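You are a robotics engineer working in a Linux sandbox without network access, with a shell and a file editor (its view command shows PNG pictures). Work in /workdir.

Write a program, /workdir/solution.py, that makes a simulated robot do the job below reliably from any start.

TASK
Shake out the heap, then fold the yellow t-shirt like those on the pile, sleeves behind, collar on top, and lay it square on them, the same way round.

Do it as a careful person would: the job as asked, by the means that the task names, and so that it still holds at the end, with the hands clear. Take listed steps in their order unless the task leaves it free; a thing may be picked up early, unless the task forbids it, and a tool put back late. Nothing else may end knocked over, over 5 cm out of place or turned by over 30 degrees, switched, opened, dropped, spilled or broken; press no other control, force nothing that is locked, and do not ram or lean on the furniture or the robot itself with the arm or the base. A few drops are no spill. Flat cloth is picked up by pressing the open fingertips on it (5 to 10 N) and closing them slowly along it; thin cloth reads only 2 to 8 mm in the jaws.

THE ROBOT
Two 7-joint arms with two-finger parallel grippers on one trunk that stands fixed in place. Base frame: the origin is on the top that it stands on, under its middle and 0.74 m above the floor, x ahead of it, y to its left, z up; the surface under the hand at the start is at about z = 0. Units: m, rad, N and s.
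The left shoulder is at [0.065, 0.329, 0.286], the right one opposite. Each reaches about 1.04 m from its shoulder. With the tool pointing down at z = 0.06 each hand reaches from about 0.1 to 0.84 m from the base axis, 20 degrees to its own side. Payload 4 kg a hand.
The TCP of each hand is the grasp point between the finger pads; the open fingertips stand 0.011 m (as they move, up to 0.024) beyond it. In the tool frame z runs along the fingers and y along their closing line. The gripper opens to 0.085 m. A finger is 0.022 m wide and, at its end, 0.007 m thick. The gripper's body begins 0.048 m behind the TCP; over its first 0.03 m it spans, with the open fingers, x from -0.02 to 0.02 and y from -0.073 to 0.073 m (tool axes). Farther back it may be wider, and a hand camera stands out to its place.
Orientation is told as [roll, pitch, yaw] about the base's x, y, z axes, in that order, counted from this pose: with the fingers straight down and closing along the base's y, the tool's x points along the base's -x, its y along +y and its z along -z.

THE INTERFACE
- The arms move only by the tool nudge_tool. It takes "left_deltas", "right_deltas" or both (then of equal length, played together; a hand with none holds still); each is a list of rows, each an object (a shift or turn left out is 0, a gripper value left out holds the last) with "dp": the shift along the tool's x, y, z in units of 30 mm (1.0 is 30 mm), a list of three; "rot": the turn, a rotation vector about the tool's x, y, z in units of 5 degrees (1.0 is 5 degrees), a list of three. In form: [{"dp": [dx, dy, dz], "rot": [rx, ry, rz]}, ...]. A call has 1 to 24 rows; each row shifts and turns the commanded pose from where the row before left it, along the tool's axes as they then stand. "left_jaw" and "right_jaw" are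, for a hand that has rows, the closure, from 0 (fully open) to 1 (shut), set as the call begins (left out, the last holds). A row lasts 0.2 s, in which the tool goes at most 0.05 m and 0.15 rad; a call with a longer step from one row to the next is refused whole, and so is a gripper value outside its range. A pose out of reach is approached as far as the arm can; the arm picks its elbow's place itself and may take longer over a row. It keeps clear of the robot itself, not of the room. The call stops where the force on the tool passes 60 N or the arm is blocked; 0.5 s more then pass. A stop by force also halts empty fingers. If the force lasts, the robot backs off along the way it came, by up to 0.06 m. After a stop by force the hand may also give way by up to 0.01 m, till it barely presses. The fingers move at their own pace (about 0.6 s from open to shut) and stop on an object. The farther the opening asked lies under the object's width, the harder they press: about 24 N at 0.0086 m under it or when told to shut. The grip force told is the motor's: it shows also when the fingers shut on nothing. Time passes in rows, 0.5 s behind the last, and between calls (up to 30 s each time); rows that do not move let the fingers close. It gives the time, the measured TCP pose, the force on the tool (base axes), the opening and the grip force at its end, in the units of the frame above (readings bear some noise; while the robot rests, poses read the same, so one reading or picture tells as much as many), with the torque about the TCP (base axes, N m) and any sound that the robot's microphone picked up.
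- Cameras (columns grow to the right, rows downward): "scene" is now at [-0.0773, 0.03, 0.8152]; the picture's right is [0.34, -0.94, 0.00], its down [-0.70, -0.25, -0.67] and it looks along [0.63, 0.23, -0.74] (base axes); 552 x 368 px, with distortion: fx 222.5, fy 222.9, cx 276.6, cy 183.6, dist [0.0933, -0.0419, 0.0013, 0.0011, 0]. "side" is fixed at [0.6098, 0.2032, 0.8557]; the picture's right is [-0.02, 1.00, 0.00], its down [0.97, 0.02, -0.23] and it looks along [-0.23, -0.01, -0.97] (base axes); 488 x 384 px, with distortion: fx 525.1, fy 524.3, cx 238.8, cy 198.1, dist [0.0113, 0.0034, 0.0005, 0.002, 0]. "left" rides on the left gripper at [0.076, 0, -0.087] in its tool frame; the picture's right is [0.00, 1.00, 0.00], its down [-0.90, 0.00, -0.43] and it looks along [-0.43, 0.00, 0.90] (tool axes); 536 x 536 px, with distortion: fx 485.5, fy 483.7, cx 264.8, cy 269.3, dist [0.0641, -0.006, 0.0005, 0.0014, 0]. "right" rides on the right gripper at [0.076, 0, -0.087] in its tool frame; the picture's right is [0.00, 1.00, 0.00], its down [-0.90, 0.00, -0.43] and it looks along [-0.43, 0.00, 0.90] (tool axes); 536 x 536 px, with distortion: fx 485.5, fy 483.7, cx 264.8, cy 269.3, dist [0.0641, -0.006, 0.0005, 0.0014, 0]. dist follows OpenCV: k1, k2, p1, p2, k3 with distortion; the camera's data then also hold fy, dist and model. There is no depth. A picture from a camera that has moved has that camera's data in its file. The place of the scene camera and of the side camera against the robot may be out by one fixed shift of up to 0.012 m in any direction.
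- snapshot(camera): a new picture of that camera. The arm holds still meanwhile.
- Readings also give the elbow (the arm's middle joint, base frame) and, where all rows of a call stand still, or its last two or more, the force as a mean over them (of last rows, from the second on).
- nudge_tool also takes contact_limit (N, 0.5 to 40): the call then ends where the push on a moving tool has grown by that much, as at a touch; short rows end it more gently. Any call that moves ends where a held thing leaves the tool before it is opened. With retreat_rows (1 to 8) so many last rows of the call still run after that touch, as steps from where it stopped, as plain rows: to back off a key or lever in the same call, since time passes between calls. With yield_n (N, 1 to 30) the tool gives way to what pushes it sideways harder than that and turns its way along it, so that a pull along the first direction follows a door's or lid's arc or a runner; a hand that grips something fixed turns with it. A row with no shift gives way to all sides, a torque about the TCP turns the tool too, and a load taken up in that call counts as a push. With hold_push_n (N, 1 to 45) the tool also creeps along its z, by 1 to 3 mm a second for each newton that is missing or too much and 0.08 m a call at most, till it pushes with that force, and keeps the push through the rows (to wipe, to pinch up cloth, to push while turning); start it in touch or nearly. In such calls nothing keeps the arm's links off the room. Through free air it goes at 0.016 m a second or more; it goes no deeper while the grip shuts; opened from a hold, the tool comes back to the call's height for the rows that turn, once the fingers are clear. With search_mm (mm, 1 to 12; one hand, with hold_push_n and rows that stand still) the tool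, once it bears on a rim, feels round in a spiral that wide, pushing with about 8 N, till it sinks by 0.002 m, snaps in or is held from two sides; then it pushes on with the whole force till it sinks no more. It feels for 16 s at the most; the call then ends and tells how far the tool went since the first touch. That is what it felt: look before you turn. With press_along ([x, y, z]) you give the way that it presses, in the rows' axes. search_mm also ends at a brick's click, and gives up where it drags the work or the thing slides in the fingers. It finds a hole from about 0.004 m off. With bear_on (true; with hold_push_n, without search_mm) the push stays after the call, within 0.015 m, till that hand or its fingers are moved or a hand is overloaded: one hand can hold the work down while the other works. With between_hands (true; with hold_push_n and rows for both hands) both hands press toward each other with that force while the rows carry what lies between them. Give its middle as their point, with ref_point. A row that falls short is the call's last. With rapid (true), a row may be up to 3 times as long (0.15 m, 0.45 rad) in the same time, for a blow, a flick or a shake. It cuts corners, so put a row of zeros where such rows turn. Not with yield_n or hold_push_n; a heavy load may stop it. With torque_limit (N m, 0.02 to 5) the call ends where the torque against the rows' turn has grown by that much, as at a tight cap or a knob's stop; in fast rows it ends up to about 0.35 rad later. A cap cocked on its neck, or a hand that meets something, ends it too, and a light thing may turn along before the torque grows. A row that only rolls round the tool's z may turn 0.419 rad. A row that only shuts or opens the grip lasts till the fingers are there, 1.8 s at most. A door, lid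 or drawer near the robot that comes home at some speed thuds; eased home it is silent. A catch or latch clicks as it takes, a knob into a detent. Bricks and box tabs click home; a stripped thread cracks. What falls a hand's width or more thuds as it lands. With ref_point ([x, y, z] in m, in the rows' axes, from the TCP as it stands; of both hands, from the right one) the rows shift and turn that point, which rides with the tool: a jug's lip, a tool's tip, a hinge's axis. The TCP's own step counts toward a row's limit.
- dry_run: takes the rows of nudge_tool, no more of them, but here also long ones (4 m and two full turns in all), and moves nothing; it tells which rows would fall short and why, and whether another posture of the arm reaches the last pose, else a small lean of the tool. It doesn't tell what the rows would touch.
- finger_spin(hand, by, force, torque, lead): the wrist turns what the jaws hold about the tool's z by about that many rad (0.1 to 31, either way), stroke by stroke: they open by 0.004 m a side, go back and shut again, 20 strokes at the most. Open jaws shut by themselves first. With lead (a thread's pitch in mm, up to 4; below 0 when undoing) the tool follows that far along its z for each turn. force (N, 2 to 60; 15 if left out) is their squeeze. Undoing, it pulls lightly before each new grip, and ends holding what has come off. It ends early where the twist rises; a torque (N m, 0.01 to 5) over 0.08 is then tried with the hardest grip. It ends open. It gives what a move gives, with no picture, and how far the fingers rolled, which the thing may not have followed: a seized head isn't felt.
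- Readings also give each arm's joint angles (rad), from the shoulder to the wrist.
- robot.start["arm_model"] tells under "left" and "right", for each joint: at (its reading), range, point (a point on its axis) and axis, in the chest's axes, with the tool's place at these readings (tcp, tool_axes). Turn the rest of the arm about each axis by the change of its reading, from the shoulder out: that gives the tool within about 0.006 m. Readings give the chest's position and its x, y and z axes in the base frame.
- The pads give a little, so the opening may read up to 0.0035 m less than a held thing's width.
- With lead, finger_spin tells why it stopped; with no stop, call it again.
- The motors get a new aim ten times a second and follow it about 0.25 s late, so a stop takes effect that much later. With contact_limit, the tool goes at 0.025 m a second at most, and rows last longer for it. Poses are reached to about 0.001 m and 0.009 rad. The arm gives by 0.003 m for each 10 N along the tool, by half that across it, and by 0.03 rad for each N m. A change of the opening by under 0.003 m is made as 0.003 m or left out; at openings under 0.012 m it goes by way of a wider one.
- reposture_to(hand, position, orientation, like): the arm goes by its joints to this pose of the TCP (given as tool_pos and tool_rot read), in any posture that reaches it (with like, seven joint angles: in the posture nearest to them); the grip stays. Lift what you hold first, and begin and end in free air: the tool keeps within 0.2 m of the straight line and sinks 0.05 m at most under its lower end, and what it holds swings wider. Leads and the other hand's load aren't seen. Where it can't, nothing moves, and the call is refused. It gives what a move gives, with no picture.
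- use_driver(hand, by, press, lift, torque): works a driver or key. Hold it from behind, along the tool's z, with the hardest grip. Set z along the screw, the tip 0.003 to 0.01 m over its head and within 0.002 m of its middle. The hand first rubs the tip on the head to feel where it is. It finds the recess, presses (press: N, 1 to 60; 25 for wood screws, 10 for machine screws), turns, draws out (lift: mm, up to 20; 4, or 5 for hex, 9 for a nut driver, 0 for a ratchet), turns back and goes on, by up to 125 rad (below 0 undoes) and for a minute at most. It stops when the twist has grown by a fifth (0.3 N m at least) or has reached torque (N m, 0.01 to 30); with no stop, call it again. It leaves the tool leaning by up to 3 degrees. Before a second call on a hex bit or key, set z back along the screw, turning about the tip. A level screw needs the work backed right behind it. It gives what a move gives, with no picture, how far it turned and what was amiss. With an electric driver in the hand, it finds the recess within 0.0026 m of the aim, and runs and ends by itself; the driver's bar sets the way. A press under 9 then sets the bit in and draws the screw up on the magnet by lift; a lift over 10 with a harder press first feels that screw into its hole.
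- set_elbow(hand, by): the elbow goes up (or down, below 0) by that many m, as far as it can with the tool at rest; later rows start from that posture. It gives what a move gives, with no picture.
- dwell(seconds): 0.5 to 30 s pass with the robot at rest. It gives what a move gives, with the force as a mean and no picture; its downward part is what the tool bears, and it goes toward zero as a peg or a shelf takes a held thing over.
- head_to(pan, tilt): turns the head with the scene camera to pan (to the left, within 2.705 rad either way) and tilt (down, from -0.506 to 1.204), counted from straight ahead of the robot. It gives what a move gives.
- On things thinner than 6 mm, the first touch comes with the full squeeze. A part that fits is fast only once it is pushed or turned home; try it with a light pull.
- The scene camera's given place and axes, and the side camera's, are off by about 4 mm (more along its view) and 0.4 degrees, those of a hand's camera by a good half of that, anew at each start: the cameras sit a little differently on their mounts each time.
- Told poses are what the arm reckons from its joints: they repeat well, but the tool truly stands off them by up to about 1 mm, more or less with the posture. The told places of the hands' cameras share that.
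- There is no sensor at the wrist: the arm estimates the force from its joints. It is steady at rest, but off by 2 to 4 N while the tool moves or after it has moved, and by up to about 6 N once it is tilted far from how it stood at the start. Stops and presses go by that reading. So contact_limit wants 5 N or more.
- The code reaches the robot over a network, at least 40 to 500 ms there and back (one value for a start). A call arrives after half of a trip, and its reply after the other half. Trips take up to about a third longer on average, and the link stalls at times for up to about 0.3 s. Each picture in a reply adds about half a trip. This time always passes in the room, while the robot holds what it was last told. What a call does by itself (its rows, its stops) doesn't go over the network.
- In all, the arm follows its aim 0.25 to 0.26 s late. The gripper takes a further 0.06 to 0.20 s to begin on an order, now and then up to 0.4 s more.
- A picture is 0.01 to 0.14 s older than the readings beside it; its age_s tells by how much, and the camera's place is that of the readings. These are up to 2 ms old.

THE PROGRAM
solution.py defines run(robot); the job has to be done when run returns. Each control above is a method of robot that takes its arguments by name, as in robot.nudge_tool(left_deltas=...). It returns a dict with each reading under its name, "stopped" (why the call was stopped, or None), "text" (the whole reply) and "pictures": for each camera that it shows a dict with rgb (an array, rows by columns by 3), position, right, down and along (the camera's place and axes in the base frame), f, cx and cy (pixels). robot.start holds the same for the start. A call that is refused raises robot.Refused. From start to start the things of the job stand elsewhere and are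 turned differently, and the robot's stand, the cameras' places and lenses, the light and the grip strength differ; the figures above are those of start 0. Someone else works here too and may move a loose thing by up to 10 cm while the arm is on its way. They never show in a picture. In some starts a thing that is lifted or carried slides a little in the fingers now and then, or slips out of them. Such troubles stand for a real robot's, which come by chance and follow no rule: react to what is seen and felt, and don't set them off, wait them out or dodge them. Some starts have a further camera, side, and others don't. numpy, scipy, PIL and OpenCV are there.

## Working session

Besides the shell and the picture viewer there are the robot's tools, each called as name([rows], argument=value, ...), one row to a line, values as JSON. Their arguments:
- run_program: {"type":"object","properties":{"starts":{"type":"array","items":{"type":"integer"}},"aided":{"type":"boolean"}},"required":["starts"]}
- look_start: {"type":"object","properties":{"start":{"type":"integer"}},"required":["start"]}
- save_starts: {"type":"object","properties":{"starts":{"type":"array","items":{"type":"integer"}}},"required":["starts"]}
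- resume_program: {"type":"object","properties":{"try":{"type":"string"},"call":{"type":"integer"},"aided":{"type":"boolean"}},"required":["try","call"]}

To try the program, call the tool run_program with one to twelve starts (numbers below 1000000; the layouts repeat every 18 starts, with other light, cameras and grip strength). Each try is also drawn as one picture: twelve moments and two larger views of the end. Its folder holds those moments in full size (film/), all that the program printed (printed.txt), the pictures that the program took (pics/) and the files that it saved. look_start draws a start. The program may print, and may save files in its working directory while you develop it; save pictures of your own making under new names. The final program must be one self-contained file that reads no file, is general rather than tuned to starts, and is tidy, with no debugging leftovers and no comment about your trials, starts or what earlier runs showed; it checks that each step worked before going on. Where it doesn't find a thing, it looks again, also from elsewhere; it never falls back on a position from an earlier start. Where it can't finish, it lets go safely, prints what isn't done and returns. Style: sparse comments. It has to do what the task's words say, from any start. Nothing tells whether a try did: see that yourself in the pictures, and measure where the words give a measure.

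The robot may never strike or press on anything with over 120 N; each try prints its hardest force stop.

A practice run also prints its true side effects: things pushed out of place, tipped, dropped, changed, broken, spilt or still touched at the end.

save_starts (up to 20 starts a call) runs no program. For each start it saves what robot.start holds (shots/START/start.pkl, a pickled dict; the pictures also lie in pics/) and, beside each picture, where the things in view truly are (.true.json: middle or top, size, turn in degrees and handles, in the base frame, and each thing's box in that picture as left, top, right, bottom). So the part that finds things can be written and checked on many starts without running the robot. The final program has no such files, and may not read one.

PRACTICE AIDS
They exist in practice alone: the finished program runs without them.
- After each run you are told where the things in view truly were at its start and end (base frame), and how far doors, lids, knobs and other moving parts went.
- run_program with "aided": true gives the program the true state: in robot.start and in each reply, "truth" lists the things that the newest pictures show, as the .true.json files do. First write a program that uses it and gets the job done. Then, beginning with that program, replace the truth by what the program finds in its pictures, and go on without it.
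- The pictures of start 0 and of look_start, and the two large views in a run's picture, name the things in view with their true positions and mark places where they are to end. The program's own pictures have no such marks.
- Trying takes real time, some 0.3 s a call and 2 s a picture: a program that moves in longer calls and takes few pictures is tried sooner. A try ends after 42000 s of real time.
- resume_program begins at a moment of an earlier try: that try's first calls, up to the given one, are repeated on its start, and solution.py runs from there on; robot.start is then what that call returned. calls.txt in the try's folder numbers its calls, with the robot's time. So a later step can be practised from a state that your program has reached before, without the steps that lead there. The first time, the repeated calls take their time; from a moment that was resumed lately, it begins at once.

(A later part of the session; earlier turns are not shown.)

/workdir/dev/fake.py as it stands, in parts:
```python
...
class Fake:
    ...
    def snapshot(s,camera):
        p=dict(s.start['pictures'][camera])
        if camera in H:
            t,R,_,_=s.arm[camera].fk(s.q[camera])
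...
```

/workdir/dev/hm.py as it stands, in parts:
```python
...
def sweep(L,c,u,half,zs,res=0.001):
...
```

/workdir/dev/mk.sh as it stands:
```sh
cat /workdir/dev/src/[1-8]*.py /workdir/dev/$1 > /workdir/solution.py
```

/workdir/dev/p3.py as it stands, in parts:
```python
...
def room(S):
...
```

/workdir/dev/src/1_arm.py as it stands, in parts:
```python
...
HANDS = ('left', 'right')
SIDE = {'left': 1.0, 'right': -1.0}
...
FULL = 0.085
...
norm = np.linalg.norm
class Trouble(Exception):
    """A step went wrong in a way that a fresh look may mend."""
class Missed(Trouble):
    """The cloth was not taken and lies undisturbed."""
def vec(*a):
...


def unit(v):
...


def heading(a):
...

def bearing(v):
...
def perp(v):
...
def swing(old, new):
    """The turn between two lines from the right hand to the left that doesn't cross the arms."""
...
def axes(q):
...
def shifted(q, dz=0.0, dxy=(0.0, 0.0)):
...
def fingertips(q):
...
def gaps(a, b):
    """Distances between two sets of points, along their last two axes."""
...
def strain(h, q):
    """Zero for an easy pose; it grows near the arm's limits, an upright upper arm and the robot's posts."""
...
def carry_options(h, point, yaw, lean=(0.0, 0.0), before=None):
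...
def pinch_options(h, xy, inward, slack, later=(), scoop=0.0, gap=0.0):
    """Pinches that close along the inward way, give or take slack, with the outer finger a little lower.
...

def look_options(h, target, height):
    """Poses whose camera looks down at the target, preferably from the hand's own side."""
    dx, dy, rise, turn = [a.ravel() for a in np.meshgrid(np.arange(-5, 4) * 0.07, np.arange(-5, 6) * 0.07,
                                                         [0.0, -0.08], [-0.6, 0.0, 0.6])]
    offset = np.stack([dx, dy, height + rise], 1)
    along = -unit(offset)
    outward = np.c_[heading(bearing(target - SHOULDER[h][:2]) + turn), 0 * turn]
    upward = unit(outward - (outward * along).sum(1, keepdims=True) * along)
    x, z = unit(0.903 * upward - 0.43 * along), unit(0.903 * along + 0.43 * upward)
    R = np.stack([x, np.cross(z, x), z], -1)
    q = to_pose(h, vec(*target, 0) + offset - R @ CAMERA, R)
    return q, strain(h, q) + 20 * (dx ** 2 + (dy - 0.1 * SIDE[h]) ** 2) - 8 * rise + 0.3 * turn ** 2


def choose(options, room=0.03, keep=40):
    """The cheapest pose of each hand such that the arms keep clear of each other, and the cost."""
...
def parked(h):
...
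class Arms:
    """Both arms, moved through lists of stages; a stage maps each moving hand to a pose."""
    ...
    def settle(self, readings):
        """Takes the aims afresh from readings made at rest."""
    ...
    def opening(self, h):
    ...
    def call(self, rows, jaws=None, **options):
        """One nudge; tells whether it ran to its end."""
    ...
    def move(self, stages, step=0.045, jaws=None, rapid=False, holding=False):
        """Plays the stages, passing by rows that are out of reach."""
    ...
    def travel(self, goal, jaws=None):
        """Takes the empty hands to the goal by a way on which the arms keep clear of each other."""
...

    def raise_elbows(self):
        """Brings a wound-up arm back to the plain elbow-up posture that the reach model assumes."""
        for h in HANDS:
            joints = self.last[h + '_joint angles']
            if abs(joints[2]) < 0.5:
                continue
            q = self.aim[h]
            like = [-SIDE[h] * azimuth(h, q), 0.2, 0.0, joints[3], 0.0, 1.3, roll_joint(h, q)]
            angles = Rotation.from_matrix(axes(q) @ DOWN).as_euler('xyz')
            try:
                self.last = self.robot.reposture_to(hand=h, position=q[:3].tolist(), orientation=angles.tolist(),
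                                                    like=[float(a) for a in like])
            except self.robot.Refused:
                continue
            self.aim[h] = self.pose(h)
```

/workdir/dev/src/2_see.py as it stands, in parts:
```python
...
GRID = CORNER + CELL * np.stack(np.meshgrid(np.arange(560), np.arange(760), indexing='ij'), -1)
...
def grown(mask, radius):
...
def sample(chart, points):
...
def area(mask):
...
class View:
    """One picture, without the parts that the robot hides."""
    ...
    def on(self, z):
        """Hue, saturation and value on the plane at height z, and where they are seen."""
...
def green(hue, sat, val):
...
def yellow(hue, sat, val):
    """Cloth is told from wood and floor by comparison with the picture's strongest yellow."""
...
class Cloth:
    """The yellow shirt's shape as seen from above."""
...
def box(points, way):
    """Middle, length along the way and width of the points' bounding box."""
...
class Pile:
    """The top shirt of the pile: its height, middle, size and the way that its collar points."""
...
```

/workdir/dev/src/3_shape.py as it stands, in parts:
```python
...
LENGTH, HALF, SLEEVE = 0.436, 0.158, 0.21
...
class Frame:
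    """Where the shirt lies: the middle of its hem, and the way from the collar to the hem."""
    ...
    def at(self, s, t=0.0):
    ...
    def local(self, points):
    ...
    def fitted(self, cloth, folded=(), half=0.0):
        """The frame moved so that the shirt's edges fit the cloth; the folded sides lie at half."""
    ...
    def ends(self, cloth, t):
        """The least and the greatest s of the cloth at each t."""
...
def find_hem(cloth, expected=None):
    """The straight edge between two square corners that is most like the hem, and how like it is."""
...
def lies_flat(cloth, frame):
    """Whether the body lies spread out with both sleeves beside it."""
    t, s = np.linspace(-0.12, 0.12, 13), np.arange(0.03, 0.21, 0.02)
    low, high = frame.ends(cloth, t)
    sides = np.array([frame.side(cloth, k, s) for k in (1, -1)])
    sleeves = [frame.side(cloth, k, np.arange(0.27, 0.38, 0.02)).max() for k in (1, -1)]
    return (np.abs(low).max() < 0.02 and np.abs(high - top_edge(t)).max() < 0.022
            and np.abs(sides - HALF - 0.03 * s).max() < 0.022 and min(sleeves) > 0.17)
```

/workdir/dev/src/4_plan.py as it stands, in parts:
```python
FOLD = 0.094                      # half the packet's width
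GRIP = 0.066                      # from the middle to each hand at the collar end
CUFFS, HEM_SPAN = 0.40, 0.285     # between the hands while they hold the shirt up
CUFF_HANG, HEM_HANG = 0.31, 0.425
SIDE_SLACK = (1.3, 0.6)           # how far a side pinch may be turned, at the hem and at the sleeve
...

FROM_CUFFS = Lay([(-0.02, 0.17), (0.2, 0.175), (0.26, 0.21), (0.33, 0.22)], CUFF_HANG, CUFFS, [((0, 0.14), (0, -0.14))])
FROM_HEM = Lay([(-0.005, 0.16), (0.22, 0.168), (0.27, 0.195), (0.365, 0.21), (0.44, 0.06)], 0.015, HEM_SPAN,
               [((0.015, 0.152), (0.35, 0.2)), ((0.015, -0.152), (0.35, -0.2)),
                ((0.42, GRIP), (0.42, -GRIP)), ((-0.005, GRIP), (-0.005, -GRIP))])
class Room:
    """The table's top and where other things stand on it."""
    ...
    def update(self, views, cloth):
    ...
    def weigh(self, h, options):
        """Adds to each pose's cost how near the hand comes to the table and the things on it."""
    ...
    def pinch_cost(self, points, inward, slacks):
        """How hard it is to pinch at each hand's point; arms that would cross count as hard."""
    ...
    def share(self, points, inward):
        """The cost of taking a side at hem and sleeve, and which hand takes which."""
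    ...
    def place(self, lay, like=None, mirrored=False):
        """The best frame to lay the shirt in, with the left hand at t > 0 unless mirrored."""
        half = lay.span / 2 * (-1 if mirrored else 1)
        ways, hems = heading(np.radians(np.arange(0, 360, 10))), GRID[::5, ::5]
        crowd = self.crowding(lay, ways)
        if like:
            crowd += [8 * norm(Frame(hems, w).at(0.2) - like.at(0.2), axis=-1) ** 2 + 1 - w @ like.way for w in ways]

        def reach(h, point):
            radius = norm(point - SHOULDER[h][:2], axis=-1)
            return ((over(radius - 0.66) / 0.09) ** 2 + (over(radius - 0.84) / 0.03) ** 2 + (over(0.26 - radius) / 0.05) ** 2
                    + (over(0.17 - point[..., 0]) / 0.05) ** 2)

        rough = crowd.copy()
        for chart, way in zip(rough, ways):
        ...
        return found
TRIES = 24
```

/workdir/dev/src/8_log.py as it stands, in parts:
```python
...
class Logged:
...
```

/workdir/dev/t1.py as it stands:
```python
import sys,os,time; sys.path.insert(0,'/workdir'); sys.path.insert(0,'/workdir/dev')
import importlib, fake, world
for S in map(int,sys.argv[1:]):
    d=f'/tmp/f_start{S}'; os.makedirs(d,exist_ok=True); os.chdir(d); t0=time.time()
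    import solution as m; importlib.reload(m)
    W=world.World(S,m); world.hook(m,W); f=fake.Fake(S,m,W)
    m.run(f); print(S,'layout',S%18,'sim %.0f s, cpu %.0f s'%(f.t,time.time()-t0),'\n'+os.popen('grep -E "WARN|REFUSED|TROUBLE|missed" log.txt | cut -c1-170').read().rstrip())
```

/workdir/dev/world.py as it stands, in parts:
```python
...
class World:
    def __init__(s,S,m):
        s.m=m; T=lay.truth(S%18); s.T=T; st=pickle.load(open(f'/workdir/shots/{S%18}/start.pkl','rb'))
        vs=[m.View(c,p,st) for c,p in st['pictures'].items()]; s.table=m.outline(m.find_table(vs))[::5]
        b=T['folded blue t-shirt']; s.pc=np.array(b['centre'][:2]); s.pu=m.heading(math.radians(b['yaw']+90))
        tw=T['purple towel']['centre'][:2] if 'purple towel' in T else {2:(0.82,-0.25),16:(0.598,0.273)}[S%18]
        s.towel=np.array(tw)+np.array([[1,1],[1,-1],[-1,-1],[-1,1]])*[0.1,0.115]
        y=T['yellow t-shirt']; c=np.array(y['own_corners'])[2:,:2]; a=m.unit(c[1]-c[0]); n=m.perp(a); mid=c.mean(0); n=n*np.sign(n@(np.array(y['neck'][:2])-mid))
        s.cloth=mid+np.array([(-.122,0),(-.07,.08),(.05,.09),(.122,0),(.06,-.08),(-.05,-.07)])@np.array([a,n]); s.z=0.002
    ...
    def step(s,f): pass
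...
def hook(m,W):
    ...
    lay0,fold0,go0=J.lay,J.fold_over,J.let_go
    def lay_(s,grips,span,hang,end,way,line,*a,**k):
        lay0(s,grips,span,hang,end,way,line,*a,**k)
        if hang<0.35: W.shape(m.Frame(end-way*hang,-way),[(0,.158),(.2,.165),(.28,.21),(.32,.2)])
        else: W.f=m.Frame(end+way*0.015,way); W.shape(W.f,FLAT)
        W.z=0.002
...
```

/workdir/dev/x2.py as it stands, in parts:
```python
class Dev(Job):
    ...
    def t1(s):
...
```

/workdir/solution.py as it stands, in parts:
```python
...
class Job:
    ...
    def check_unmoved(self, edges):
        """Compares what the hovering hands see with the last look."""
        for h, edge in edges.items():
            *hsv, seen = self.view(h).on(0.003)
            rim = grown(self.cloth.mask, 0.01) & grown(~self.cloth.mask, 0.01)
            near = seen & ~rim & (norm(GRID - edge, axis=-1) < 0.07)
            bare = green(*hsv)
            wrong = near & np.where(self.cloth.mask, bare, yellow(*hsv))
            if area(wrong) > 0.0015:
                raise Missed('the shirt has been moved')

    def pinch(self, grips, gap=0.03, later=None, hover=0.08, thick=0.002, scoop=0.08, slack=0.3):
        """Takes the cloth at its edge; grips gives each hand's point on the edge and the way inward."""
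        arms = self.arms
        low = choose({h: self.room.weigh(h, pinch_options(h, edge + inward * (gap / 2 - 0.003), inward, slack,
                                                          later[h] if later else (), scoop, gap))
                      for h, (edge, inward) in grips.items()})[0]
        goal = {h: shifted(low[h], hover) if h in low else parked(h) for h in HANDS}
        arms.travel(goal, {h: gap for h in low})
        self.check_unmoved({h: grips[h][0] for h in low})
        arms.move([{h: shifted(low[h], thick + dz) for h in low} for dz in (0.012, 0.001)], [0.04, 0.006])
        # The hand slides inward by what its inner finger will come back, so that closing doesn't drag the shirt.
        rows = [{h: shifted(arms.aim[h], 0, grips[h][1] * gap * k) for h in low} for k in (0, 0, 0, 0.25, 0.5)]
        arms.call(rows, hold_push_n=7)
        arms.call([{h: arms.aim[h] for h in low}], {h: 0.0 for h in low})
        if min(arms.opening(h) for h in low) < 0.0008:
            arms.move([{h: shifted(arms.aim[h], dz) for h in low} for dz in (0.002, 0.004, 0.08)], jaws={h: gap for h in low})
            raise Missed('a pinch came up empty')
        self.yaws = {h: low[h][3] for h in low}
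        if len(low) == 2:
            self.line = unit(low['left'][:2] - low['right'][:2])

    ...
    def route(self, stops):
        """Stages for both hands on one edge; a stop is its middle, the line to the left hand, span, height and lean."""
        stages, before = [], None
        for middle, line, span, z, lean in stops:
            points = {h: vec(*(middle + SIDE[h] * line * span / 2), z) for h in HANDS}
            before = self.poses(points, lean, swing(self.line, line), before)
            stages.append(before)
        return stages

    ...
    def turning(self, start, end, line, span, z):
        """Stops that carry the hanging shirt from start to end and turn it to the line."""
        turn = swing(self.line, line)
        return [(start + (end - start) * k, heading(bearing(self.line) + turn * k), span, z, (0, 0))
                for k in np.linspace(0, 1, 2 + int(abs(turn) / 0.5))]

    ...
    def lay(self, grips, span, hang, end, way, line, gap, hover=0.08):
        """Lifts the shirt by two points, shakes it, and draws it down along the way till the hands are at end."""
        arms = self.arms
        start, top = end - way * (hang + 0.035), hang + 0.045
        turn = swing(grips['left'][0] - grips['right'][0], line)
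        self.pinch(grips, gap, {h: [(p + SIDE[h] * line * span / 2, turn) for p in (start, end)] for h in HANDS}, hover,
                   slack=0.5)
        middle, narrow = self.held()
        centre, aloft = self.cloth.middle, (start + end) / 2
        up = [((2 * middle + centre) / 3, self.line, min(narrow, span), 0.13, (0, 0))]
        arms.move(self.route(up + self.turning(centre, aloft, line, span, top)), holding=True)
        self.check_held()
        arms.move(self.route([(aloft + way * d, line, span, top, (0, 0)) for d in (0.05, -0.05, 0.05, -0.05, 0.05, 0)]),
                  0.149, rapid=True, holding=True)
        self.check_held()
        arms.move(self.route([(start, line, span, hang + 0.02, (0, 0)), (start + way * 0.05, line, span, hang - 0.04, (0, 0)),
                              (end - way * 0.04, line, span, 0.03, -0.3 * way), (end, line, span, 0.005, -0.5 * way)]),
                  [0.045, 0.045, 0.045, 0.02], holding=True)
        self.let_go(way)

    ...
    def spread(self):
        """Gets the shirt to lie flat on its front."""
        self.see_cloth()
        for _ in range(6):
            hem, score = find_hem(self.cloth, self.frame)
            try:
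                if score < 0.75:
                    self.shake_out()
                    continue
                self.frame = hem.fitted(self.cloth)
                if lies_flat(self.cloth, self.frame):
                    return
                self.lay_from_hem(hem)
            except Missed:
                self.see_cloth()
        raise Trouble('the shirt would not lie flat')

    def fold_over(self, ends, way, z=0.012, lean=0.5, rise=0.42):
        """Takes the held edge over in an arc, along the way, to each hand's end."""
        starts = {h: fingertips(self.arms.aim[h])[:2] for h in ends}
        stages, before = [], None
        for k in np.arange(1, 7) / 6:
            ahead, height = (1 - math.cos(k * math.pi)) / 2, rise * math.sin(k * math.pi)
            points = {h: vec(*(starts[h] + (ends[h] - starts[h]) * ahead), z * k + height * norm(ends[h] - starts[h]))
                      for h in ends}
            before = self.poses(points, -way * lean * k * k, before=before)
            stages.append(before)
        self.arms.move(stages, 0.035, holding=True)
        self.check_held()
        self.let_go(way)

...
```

```bash
cd /workdir/dev/src; python3 - <<'E'
s=open('1_arm.py').read()
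s=s.replace('''def look_options(h, target, height):
    """Poses whose camera looks down at the target, preferably from the hand's own side."""
    dx, dy, rise, turn = [a.ravel() for a in np.meshgrid(np.arange(-5, 4) * 0.07, np.arange(-5, 6) * 0.07,
''','''def look_options(h, target, height, aside):
    """Poses whose camera looks down at the target, preferably from the hand's own side."""
    dx, dy, rise, turn = [a.ravel() for a in np.meshgrid(np.arange(-5, 4) * 0.07, np.arange(-7, 8) * 0.05,
''').replace("(dy - 0.1 * SIDE[h]) ** 2)","(dy - aside * SIDE[h]) ** 2)")
s=s.replace('''    def raise_elbows(self):
        """Brings a wound-up arm back to the plain elbow-up posture that the reach model assumes."""
        for h in HANDS:
            joints = self.last[h + '_joint angles']
            if abs(joints[2]) < 0.5:
                continue
''','''    def wound_up(self, limit):
        return [h for h in HANDS if abs(self.last[h + '_joint angles'][2]) > limit]

    def unwind(self, limit=0.5):
        """Brings the arms back to the plain elbow-up posture that the reach model assumes."""
        for h in self.wound_up(limit):
            joints = self.last[h + '_joint angles']
''')
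open('1_arm.py','w').write(s)
s=open('4_plan.py').read()
s=s.replace("(0.26, 0.21), (0.33, 0.22)]","(0.26, 0.18), (0.32, 0.2)]").replace("crowd += [8 * norm(","crowd += [15 * norm(").replace("TRIES = 24","TRIES = 32")
open('4_plan.py','w').write(s)
s=open('3_shape.py').read()
s=s.replace("min(sleeves) > 0.17)","min(sleeves) > 0.178)")
s+='''

class Packet:
    """The folded shirt: its middle, size and the way that its collar points, which is near the given one."""

    def __init__(self, cloth, way):
        ways = heading(bearing(way) + np.arange(-0.3, 0.3, 0.005))
        spans = [np.subtract(*np.percentile(cloth.outline @ w.T, [93, 7], axis=0)) for w in (ways, perp(ways))]
        self.way = ways[np.argmin(spans[0] + 2 * spans[1])]
        self.middle, self.length, self.width = box(cloth.outline, self.way)
        self.fill = cloth.area / (self.length * self.width)
        self.frame = Frame(self.middle, self.way)

    def beyond(self, pile):
        """How far each corner lies outside the pile's edges, along it and across it."""
        signs = np.array([(1, 1), (1, -1), (-1, -1), (-1, 1)])
        points = self.middle + (signs * (self.length, self.width) / 2) @ [self.way, perp(self.way)]
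        return (points - pile.middle) @ np.array([pile.way, perp(pile.way)]).T * signs - vec(pile.length, pile.width) / 2
'''
open('3_shape.py','w').write(s)
E
cat > 5_job.py <<'E'


UPRIGHT = (0.0, 0.0)


class Hands:
    """Looking, pinching and carrying."""

    def __init__(self, robot):
        self.robot, self.arms = robot, Arms(robot)
        self.room = self.cloth = self.pile = self.line = None
        self.yaws = {}

    def view(self, camera):
        reply = self.robot.snapshot(camera=camera)
        return View(camera, reply['pictures'][camera], self.arms.last)

    def look(self, left, right=None, height=0.58, aside=0.1):
        targets = {'left': left, 'right': left if right is None else right}
        poses = choose({h: look_options(h, targets[h], height, aside) for h in HANDS}, 0.06)[0]
        self.arms.travel(poses, {h: FULL for h in HANDS})
        self.arms.unwind()
        self.arms.settle({})
        return [self.view(h) for h in HANDS]

    def survey(self):
        views = self.look(vec(0.35, 0.42), vec(0.35, -0.15)) + [self.view('scene')]
        self.room = Room(views)
        self.cloth = Cloth(views, grown(self.room.top, 0.03))
        self.room.update(views, self.cloth)
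        self.pile = Pile(views, 0.05)

    def see_pile(self):
        self.pile = Pile(self.look(self.pile.middle, height=0.5, aside=0.2))

    def see_cloth(self, near=None, z=0.003):
        near = self.cloth.middle if near is None else near
        for _ in range(3):
            views = self.look(near)
            try:
                self.cloth = Cloth(views, grown(self.room.top, 0.03), z)
            except Trouble:
                self.survey()
            else:
                self.room.update(views, self.cloth)
                if self.cloth.whole:
                    return
            near = self.cloth.middle

    def check_unmoved(self, points, z):
        """Compares what the hovering hands see with the last look."""
        rim = grown(self.cloth.mask, 0.012) & grown(~self.cloth.mask, 0.012)
        for h, point in points.items():
            *hsv, seen = self.view(h).on(z)
            near = seen & ~rim & (norm(GRID - point, axis=-1) < 0.07)
            if area(near & np.where(self.cloth.mask, green(*hsv), yellow(*hsv) & ~self.room.things)) > 0.0018:
                raise Missed('the shirt has been moved')

    def level(self, point):
        """The height of what the cloth rests on."""
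        return self.pile.top if sample(grown(self.pile.mask, 0.01), point) else 0.0

    def pinch(self, grips, gap=0.03, scoop=0.08, later=None, hover=0.08):
        """Takes the cloth at its edge; a grip is the point on the edge, the way inward and the slack in that way."""
        arms, options, crowded = self.arms, {}, grown(self.room.things, 0.012)
        for h, (edge, inward, slack) in grips.items():
            level = self.level(edge + inward * gap)
            deeper = [d for d in (0, 0.005, 0.01) if level or not sample(crowded, edge + inward * (d - 0.007))] + [0.015]
            q, cost = pinch_options(h, edge + inward * (gap / 2 - 0.003 + deeper[0]), inward, slack,
                                    later[h] if later else (), scoop, gap)
            options[h] = self.room.weigh(h, (shifted(q, level), cost))
        low = choose(options)[0]
        above = {h: shifted(low[h], hover) if h in low else parked(h) for h in HANDS}
        arms.travel(above, {h: gap for h in low})
        if arms.wound_up(1.2):
            arms.move([{h: shifted(above[h], 0.1) for h in low}])
            arms.unwind(1.2)
            arms.move([above])
        self.check_unmoved({h: grips[h][0] for h in low}, level + 0.006)
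        arms.move([{h: shifted(low[h], dz) for h in low} for dz in (0.014, 0.002)], [0.04, 0.006])
        # The hand slides inward by what its inner finger will come back, so that closing doesn't drag the shirt.
        closing = {h: perp(heading(low[h][3])) for h in low}
        slides = {h: closing[h] * np.sign(closing[h] @ grips[h][1]) * gap / 2 for h in low}
        arms.call([{h: shifted(arms.aim[h], 0, slides[h] * k) for h in low} for k in (0, 0, 0, 0.5, 1)], hold_push_n=7)
        arms.call([{h: shifted(arms.aim[h], 0.0001 * k) for h in low} for k in (1, 2, 3, 4)], {h: 0.0 for h in low})
        self.yaws = {h: low[h][3] for h in low}
        if not self.holding():
            self.let_go(np.zeros(2), gap)
            raise Missed('a pinch came up empty')
        if len(low) == 2:
            self.line = unit(self.tip('left') - self.tip('right'))

    def holding(self):
        return all(0.0006 < self.arms.opening(h) < 0.025 for h in self.yaws)

    def tip(self, h):
        return fingertips(self.arms.aim[h])[:2]

    def held(self):
        """The middle between the hands, and their span."""
        return (self.tip('left') + self.tip('right')) / 2, norm(self.tip('left') - self.tip('right'))

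    def poses(self, points, lean, turn=0.0, before=None):
        before = before or self.arms.aim
        return choose({h: self.room.weigh(h, carry_options(h, points[h], self.yaws[h] + turn, lean, before[h]))
                       for h in points}, 0.02)[0]

    def route(self, stops):
        """Stages for both hands on one edge; a stop is its middle, the line to the left hand, span, height and lean."""
        stages, before = [], None
        for middle, line, span, z, lean in stops:
            points = {h: vec(*(middle + SIDE[h] * line * span / 2), z) for h in HANDS}
            before = self.poses(points, lean, swing(self.line, line), before)
            stages.append(before)
        return stages

    def turning(self, start, end, line, span, z):
        """Stops that carry the hanging shirt from start to end and turn it to the line."""
        turn = swing(self.line, line)
        steps = max(abs(turn) / 0.5, norm(end - start) / 0.2)
        return [(start + (end - start) * k, heading(bearing(self.line) + turn * k), span, z, UPRIGHT)
                for k in np.linspace(0, 1, 2 + int(steps))]

    def fold_over(self, ends, way, z=0.012, lean=0.5):
        """Takes the held edge over in an arc, along the way, to each hand's end."""
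        starts = {h: self.tip(h) for h in ends}
        stages, before = [], None
        for k in np.arange(1, 7) / 6:
            ahead, rise = (1 - math.cos(k * math.pi)) / 2, 0.42 * math.sin(k * math.pi)
            points = {h: vec(*(starts[h] + (ends[h] - starts[h]) * ahead), z * k + rise * norm(ends[h] - starts[h]))
                      for h in ends}
            before = self.poses(points, -way * lean * k * k, before=before)
            stages.append(before)
        self.arms.move(stages, 0.035)
        self.let_go(way)

    def let_go(self, away, gap=0.03, sweep=(0.018, 0.013)):
        """Opens, and draws the fingers away and up by the sweep, so that the held edge falls flat."""
        aims = {h: self.arms.aim[h] for h in self.yaws}
        dips = {h: 0.002 + gap / 2 * abs(axes(q)[2, 1]) for h, q in aims.items()}
        stages = [{h: shifted(q, dips[h] * k + dz, away * d) for h, q in aims.items()}
                  for k, d, dz in ((0.4, 0, 0), (0.8, 0, 0), (1, 0.002, 0), (1, sweep[0] / 2, sweep[1] / 2), (1, *sweep))]
        ease = np.linspace(1, 0, 6)
        above = {h: shifted(stages[-1][h], 0.06, away * 0.01) * np.c_[np.ones((6, 4)), ease, ease] for h in aims}
        stages.append(choose({h: (q, strain(h, q) + 1 - ease) for h, q in above.items()}, 0.02)[0])
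        self.arms.move(stages, jaws={h: gap for h in aims})
        self.yaws = {}


class Job(Hands):
    """The steps of the job."""

    def __init__(self, robot):
        super().__init__(robot)
        self.frame = self.packet = None

    def lay(self, grips, gap, hover, span, hang, end, way, line):
        """Lifts the shirt by two points, shakes it, and draws it down along the way till the hands are at end."""
        arms = self.arms
        start, top = end - way * (hang + 0.035), hang + 0.045
        turn = swing(grips['left'][0] - grips['right'][0], line)
        self.pinch(grips, gap, later={h: [(p + SIDE[h] * line * span / 2, turn) for p in (start, end)] for h in HANDS},
                   hover=hover)
        middle, narrow = self.held()
        centre, aloft = self.cloth.middle, (start + end) / 2
        up = [((2 * middle + centre) / 3, self.line, min(narrow, span), 0.13, UPRIGHT)]
        arms.move(self.route(up + self.turning(centre, aloft, line, span, top)))
        shakes = [(aloft + way * d, line, span, top, UPRIGHT) for d in (0.05, -0.05, 0.05, -0.05, 0.05, 0)]
        arms.move(self.route(shakes), 0.149, rapid=True)
        down = [(start, line, span, hang + 0.02, UPRIGHT), (start + way * 0.05, line, span, hang - 0.04, UPRIGHT),
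                (end - way * 0.04, line, span, 0.03, -0.3 * way), (end, line, span, 0.005, -0.5 * way)]
        arms.move(self.route(down), [0.045, 0.045, 0.045, 0.02])
        self.let_go(way, sweep=(0.032, 0.002))

    def shake_out(self):
        """Lifts the heap by the two tips that lie farthest apart and lays it out toward the robot."""
        points = self.cloth.outline
        a, b = points[list(np.unravel_index(gaps(points, points).argmax(), (len(points),) * 2))]
        a, b = (a, b) if a[1] > b[1] else (b, a)
        grips = {'left': (a, unit(b - a), 0.5), 'right': (b, unit(a - b), 0.5)}
        frame = self.room.place(FROM_CUFFS, self.room.place(FROM_HEM))
        self.lay(grips, 0.035, 0.13, CUFFS, CUFF_HANG, frame.at(CUFF_HANG), -frame.way, frame.across)
        self.frame = frame
        self.see_cloth(frame.at(0.16))

    def lay_from_hem(self, hem, flip):
        """Lifts the shirt by the corners of its hem and lays it flat, the other side up if asked."""
        edges = {}
        for side in (1, -1):
            corner = self.cloth.tip(hem.at(0, side * HALF), hem.way + side * hem.across, 0.05) - side * hem.across * 0.016
            edge = self.cloth.edge(corner - hem.way * 0.03, hem.way, 0.05)
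            edges[side] = corner if edge is None else edge
        direct = -1 if flip else 1
        side = min((1, -1), key=lambda k: 8 * (k != direct) + self.room.pinch_cost(
            {h: edges[k * SIDE[h]] for h in HANDS}, hem.way, (0.5, 0.5)))
        frame = self.room.place(FROM_HEM, mirrored=side != direct)
        self.lay({h: (edges[side * SIDE[h]], -hem.way, 0.5) for h in HANDS}, 0.03, 0.08, HEM_SPAN, HEM_HANG,
                 frame.at(FROM_HEM.held), frame.way, frame.across * side * direct)
        self.frame = frame
        self.see_cloth(frame.at(LENGTH / 2))

    def spread(self):
        """Gets the shirt to lie flat on its front."""
        self.see_cloth()
        for _ in range(7):
            hem, score = find_hem(self.cloth, self.frame)
            try:
                if score < 0.75:
                    self.shake_out()
                    continue
                self.frame = hem.fitted(self.cloth)
                flat = lies_flat(self.cloth, self.frame)
                face_up = self.cloth.area > 0.13 and self.cloth.motif > 0.0012
                if flat and not face_up and self.frame.way[0] > -0.1:
                    return
                self.lay_from_hem(hem, face_up)
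            except Missed:
                self.see_cloth()
        raise Trouble('the shirt would not lie flat')

    def refit(self, folded):
        self.see_cloth(self.frame.at(LENGTH / 2))
        self.frame = self.frame.fitted(self.cloth, folded, FOLD)

    def attempt(self, step, look_again):
        """Does a step, again after a fresh look if the cloth was missed."""
        for _ in range(3):
            try:
                return step()
            except Missed:
                look_again()
        raise Trouble('the shirt could not be pinched')

    def fold_in(self, side, grips):
        frame, inward = self.frame, -side * self.frame.across
        self.pinch(grips)
        reaches = {h: max(side * frame.local(self.tip(h))[1] - FOLD, 0.02) for h in grips}
        self.fold_over({h: self.tip(h) + inward * (2 * reach - 0.006) for h, reach in reaches.items()}, inward)

    def fold_side(self, side):
        """Folds one side onto the back, by its hem corner and its sleeve."""
        frame, inward = self.frame, -side * self.frame.across
        tip = self.cloth.tip(frame.at(0.36, side * SLEEVE), -inward - 0.6 * frame.way, 0.08)
        s = vec(0.018, np.clip(frame.local(tip)[0] - 0.022, 0.31, 0.37))
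        edges = frame.at(s, side * frame.side(self.cloth, side, s))
        hands = self.room.share(edges, inward)[1]
        self.fold_in(side, {h: (edge, inward, slack) for h, edge, slack in zip(hands, edges, SIDE_SLACK)})

    def tuck_in(self, side):
        """Folds in what still sticks out on a folded side; tells whether there was anything."""
        frame, inward = self.frame, -side * self.frame.across
        s = np.arange(0.015, 0.39, 0.005)
        reach = np.convolve(frame.side(self.cloth, side, s), np.ones(3) / 3, 'same')
        if reach.max() < FOLD + 0.018:
            return False
        edge = frame.at(s[reach.argmax()], side * reach.max())
        hand = min(HANDS, key=lambda h: pinch_options(h, edge, inward, 0.5)[1].min())
        self.fold_in(side, {hand: (edge, inward, 0.5)})
        return True

    def fold_across(self):
        """Folds the collar end over onto the hem."""
        frame, t = self.frame, vec(GRIP, -GRIP)
        edges = frame.at(frame.ends(self.cloth, t)[1], t)
        self.pinch({h: (edge, frame.way, 0.3) for h, edge in zip(HANDS, edges)}, 0.035, 0.11)
        places = {h: frame.local(self.tip(h)) for h in HANDS}
        self.fold_over({h: frame.at(LENGTH - 0.017 - s, t) for h, (s, t) in places.items()}, frame.way, 0.016, 0.6)

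    def see_packet(self, near, way):
        self.see_cloth(near, self.level(near) + 0.012)
        self.packet = Packet(self.cloth, way)

    def fold(self):
        folded = ()
        for side in (1, -1):
            self.attempt(lambda: self.fold_side(side), lambda: self.refit(folded))
            folded += (side,)
            self.refit(folded)
            for _ in range(2):
                if not self.attempt(lambda: self.tuck_in(side), lambda: self.refit(folded)):
                    break
                self.refit(folded)
        self.attempt(self.fold_across, lambda: self.refit(folded))

    def carry_packet(self):
        """Takes the packet by all its layers at the collar end and lays it on the pile, fold first."""
        arms, pile, packet, frame = self.arms, self.pile, self.packet, self.packet.frame
        t, way = vec(GRIP, -GRIP), pile.way
        edges = [self.cloth.edge(frame.at(0, a), frame.way, 0.16) for a in t]
        turn = swing(frame.across, perp(way))
        later = {h: [(pile.middle + way * d + SIDE[h] * perp(way) * GRIP, turn) for d in (-0.1, 0.1)] for h in HANDS}
        self.pinch({h: (edge, -frame.way, 0.3) for h, edge in zip(HANDS, edges)}, 0.048, 0.17, later)
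        middle, span = self.held()
        s, t = frame.local(middle)
        hang, base, line = packet.length / 2 - s, self.level(packet.middle), heading(bearing(self.line) + turn)
        old, new = frame.at(packet.length / 2, t), Frame(pile.middle, way).at(packet.length / 2 - 0.006, t)
        up = [(old + frame.way * 0.92 * hang * math.cos(a), self.line, span, base + 0.92 * hang * math.sin(a), UPRIGHT)
              for a in (0.35, 0.7, 1.1)]
        arms.move(self.route(up + self.turning(old, new, line, span, pile.top + hang + 0.035)), 0.035, holding=True)
        self.aloft()
        down = [(new + way * k * hang * math.cos(a), line, span, pile.top + z + k * hang * math.sin(a), -0.6 * math.cos(a) * way)
                for a, k, z in ((1.45, 1, 0.008), (1.1, 0.94, 0.008), (0.7, 0.93, 0.008), (0.3, 0.96, 0.008), (0, 1, 0.013))]
        arms.move(self.route(down), 0.03)
        self.let_go(way, 0.04)

    def aloft(self):
        pass

    def stack(self):
        self.see_pile()
        self.see_packet(self.frame.at(0.1), self.frame.way)
        self.attempt(self.carry_packet, lambda: self.see_packet(self.packet.middle, self.packet.way))
        self.see_packet(self.pile.middle, self.pile.way)
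E
cd ..; cat > x3.py <<'E'


def fr(f): return '%s %.1f'%(f.hem.round(3),math.degrees(bearing(f.way)))
class Dev(Job):
    def note(s,*a): s.robot.note(*a)
    def lay(s,grips,gap,hover,span,hang,end,way,line):
        s.note('lay to',end.round(3),'%.0f'%math.degrees(bearing(way))); Job.lay(s,grips,gap,hover,span,hang,end,way,line)
    def see_cloth(s,*a):
        Job.see_cloth(s,*a); C=s.cloth
        if C.area>0.11 or not s.__dict__.get('flat'):
            hem,score=find_hem(C,s.frame); s.note('cloth area %.3f motif %.0f whole %s hem %.2f'%(C.area,C.motif*1e4,C.whole,score),*((fr(hem.fitted(C)),lies_flat(C,hem.fitted(C))) if hem else ()))
    def refit(s,folded):
        Job.refit(s,folded); f=s.frame; S=np.arange(0.02,0.41,0.04)
        s.note('frame',fr(f),'sides',*[(f.side(s.cloth,k,S)*1000).round().astype(int) for k in (1,-1)],'ends',*(f.ends(s.cloth,np.linspace(-.066,.066,3))*1000).round().astype(int))
    def see_pile(s):
        Job.see_pile(s); P=s.pile; s.note('pile',P.middle.round(4),'%.1f top %.3f size %.3f %.3f'%(math.degrees(bearing(P.way)),P.top,P.length,P.width))
    def see_packet(s,*a):
        Job.see_packet(s,*a); P=s.packet; s.note('packet',P.middle.round(4),'%.1f size %.3f %.3f fill %.2f motif %.0f'%(math.degrees(bearing(P.way)),P.length,P.width,P.fill,s.cloth.motif*1e4),'beyond',(P.beyond(s.pile)*1000).round().astype(int).tolist() if norm(P.middle-s.pile.middle)<0.1 else '')
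    def pinch(s,*a,**k):
        try: Job.pinch(s,*a,**k)
        except Missed as e: s.note('missed',e); raise
    def aloft(s):
        for c in ('left','right','scene'): s.view(c)
def run(robot):
    robot=Logged(robot); g=Dev(robot)
    try:
        g.survey(); g.spread(); g.flat=True; g.fold(); g.stack()
    except Trouble as e:
        g.note('TROUBLE',e); g.view('scene')
E
python3 - <<'E'
s=open('world.py').read()
s=s.replace('''    def lay_(s,grips,span,hang,end,way,line,*a,**k):
        lay0(s,grips,span,hang,end,way,line,*a,**k)''','''    def lay_(s,grips,gap,hover,span,hang,end,way,line):
        lay0(s,grips,gap,hover,span,hang,end,way,line)''')
open('world.py','w').write(s)
s=open('t1.py').read()
s=s.replace("m.run(f); print(S,'layout',S%18,'sim %.0f s, cpu %.0f s'%(f.t,time.time()-t0),'\\n'+os.popen('grep -E \"WARN|REFUSED|TROUBLE|missed\" log.txt | cut -c1-170').read().rstrip())",
"m.run(f); print(S,'layout',S%18,'sim %.0f s, cpu %.0f s'%(f.t,time.time()-t0),'unwinds',os.popen('grep -c look/unwind log.txt; grep -c pinch/unwind log.txt').read().split(),('\\n'+os.popen('grep -E \"WARN|REFUSED|TROUBLE|missed\" log.txt | cut -c1-150').read()).rstrip())")
open('t1.py','w').write(s)
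E
cat > all.sh <<'E'
python3 t1.py 0 1 2 3 4 5 6 7 8 > /tmp/a.txt 2>&1 & python3 t1.py 9 10 11 12 13 14 15 16 17 > /tmp/b.txt 2>&1; wait; cat /tmp/a.txt /tmp/b.txt
E
sh mk.sh x3.py; sh all.sh
```

```text
0 layout 0 sim 134 s, cpu 10 s unwinds ['9', '0'] 
1 layout 1 sim 120 s, cpu 10 s unwinds ['3', '0'] 
57 [81.7|7] nudge fold/attempt/fold_across/pinch/pinch/travel 6  WARN clearance -0.015
60 [83.2|7] nudge fold/attempt/fold_across/pinch/pinch 4  WARN clearance 0.001
2 layout 2 sim 124 s, cpu 16 s unwinds ['6', '0'] 
3 layout 3 sim 130 s, cpu 9 s unwinds ['8', '0'] 
83 [120.1|8] nudge stack/attempt/carry_packet 22  WARN clearance 0.007
4 layout 4 sim 123 s, cpu 11 s unwinds ['6', '0'] 
67 [94.6|8] nudge fold/attempt/fold_across/fold_over/let_go 7  WARN clearance 0.008
5 layout 5 sim 131 s, cpu 9 s unwinds ['10', '0'] 
56 [79.4|5] nudge fold/attempt/<lambda>/fold_side/fold_in/fold_over 13  WARN clearance 0.011
57 [81.5|5] nudge fold/attempt/<lambda>/fold_side/fold_in/fold_over/let_go 7  WARN clearance 0.011
58 [84.2|5] nudge fold/refit/refit/see_cloth/see_cloth/look/travel 10  WARN clearance 0.005
86 [122.9|8] nudge stack/attempt/carry_packet 22  WARN clearance 0.000
6 layout 6 sim 129 s, cpu 9 s unwinds ['7', '0'] 
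7 layout 7 sim 130 s, cpu 9 s unwinds ['7', '0'] 
8 layout 8 sim 140 s, cpu 13 s unwinds ['8', '0'] 
32 [51.1|8] nudge spread/lay_from_hem/lay/lay 23  WARN clearance 0.011
55 [84.5|10] nudge fold/attempt/<lambda>/fold_side/fold_in/fold_over 15  WARN clearance -0.006
57 [89.9|10] nudge fold/refit/refit/see_cloth/see_cloth/look/travel 13  WARN clearance -0.024
62 [95.8|10] nudge fold/attempt/fold_across/pinch/pinch/travel 6  WARN clearance -0.019
65 [97.3|10] nudge fold/attempt/fold_across/pinch/pinch 4  WARN clearance -0.008
85 [130.3|12] nudge stack/attempt/carry_packet 12  WARN clearance 0.003
9 layout 9 sim 121 s, cpu 12 s unwinds ['5', '0'] 
67 [95.6|9] nudge fold/attempt/fold_across/fold_over/let_go 7  WARN clearance 0.010
10 layout 10 sim 129 s, cpu 12 s unwinds ['7', '0'] 
11 layout 11 sim 122 s, cpu 12 s unwinds ['4', '0'] 
12 layout 12 sim 125 s, cpu 9 s unwinds ['7', '0'] 
13 layout 13 sim 121 s, cpu 9 s unwinds ['5', '0'] 
14 layout 14 sim 130 s, cpu 9 s unwinds ['9', '0'] 
15 layout 15 sim 129 s, cpu 11 s unwinds ['9', '0'] 
70 [101.8|9] nudge fold/attempt/fold_across/fold_over/let_go 7  WARN clearance 0.011
16 layout 16 sim 135 s, cpu 10 s unwinds ['8', '0'] 
70 [105.5|8] nudge fold/attempt/fold_across/fold_over/let_go 7  WARN clearance 0.012
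17 layout 17 sim 129 s, cpu 10 s unwinds ['6', '0'] 
```

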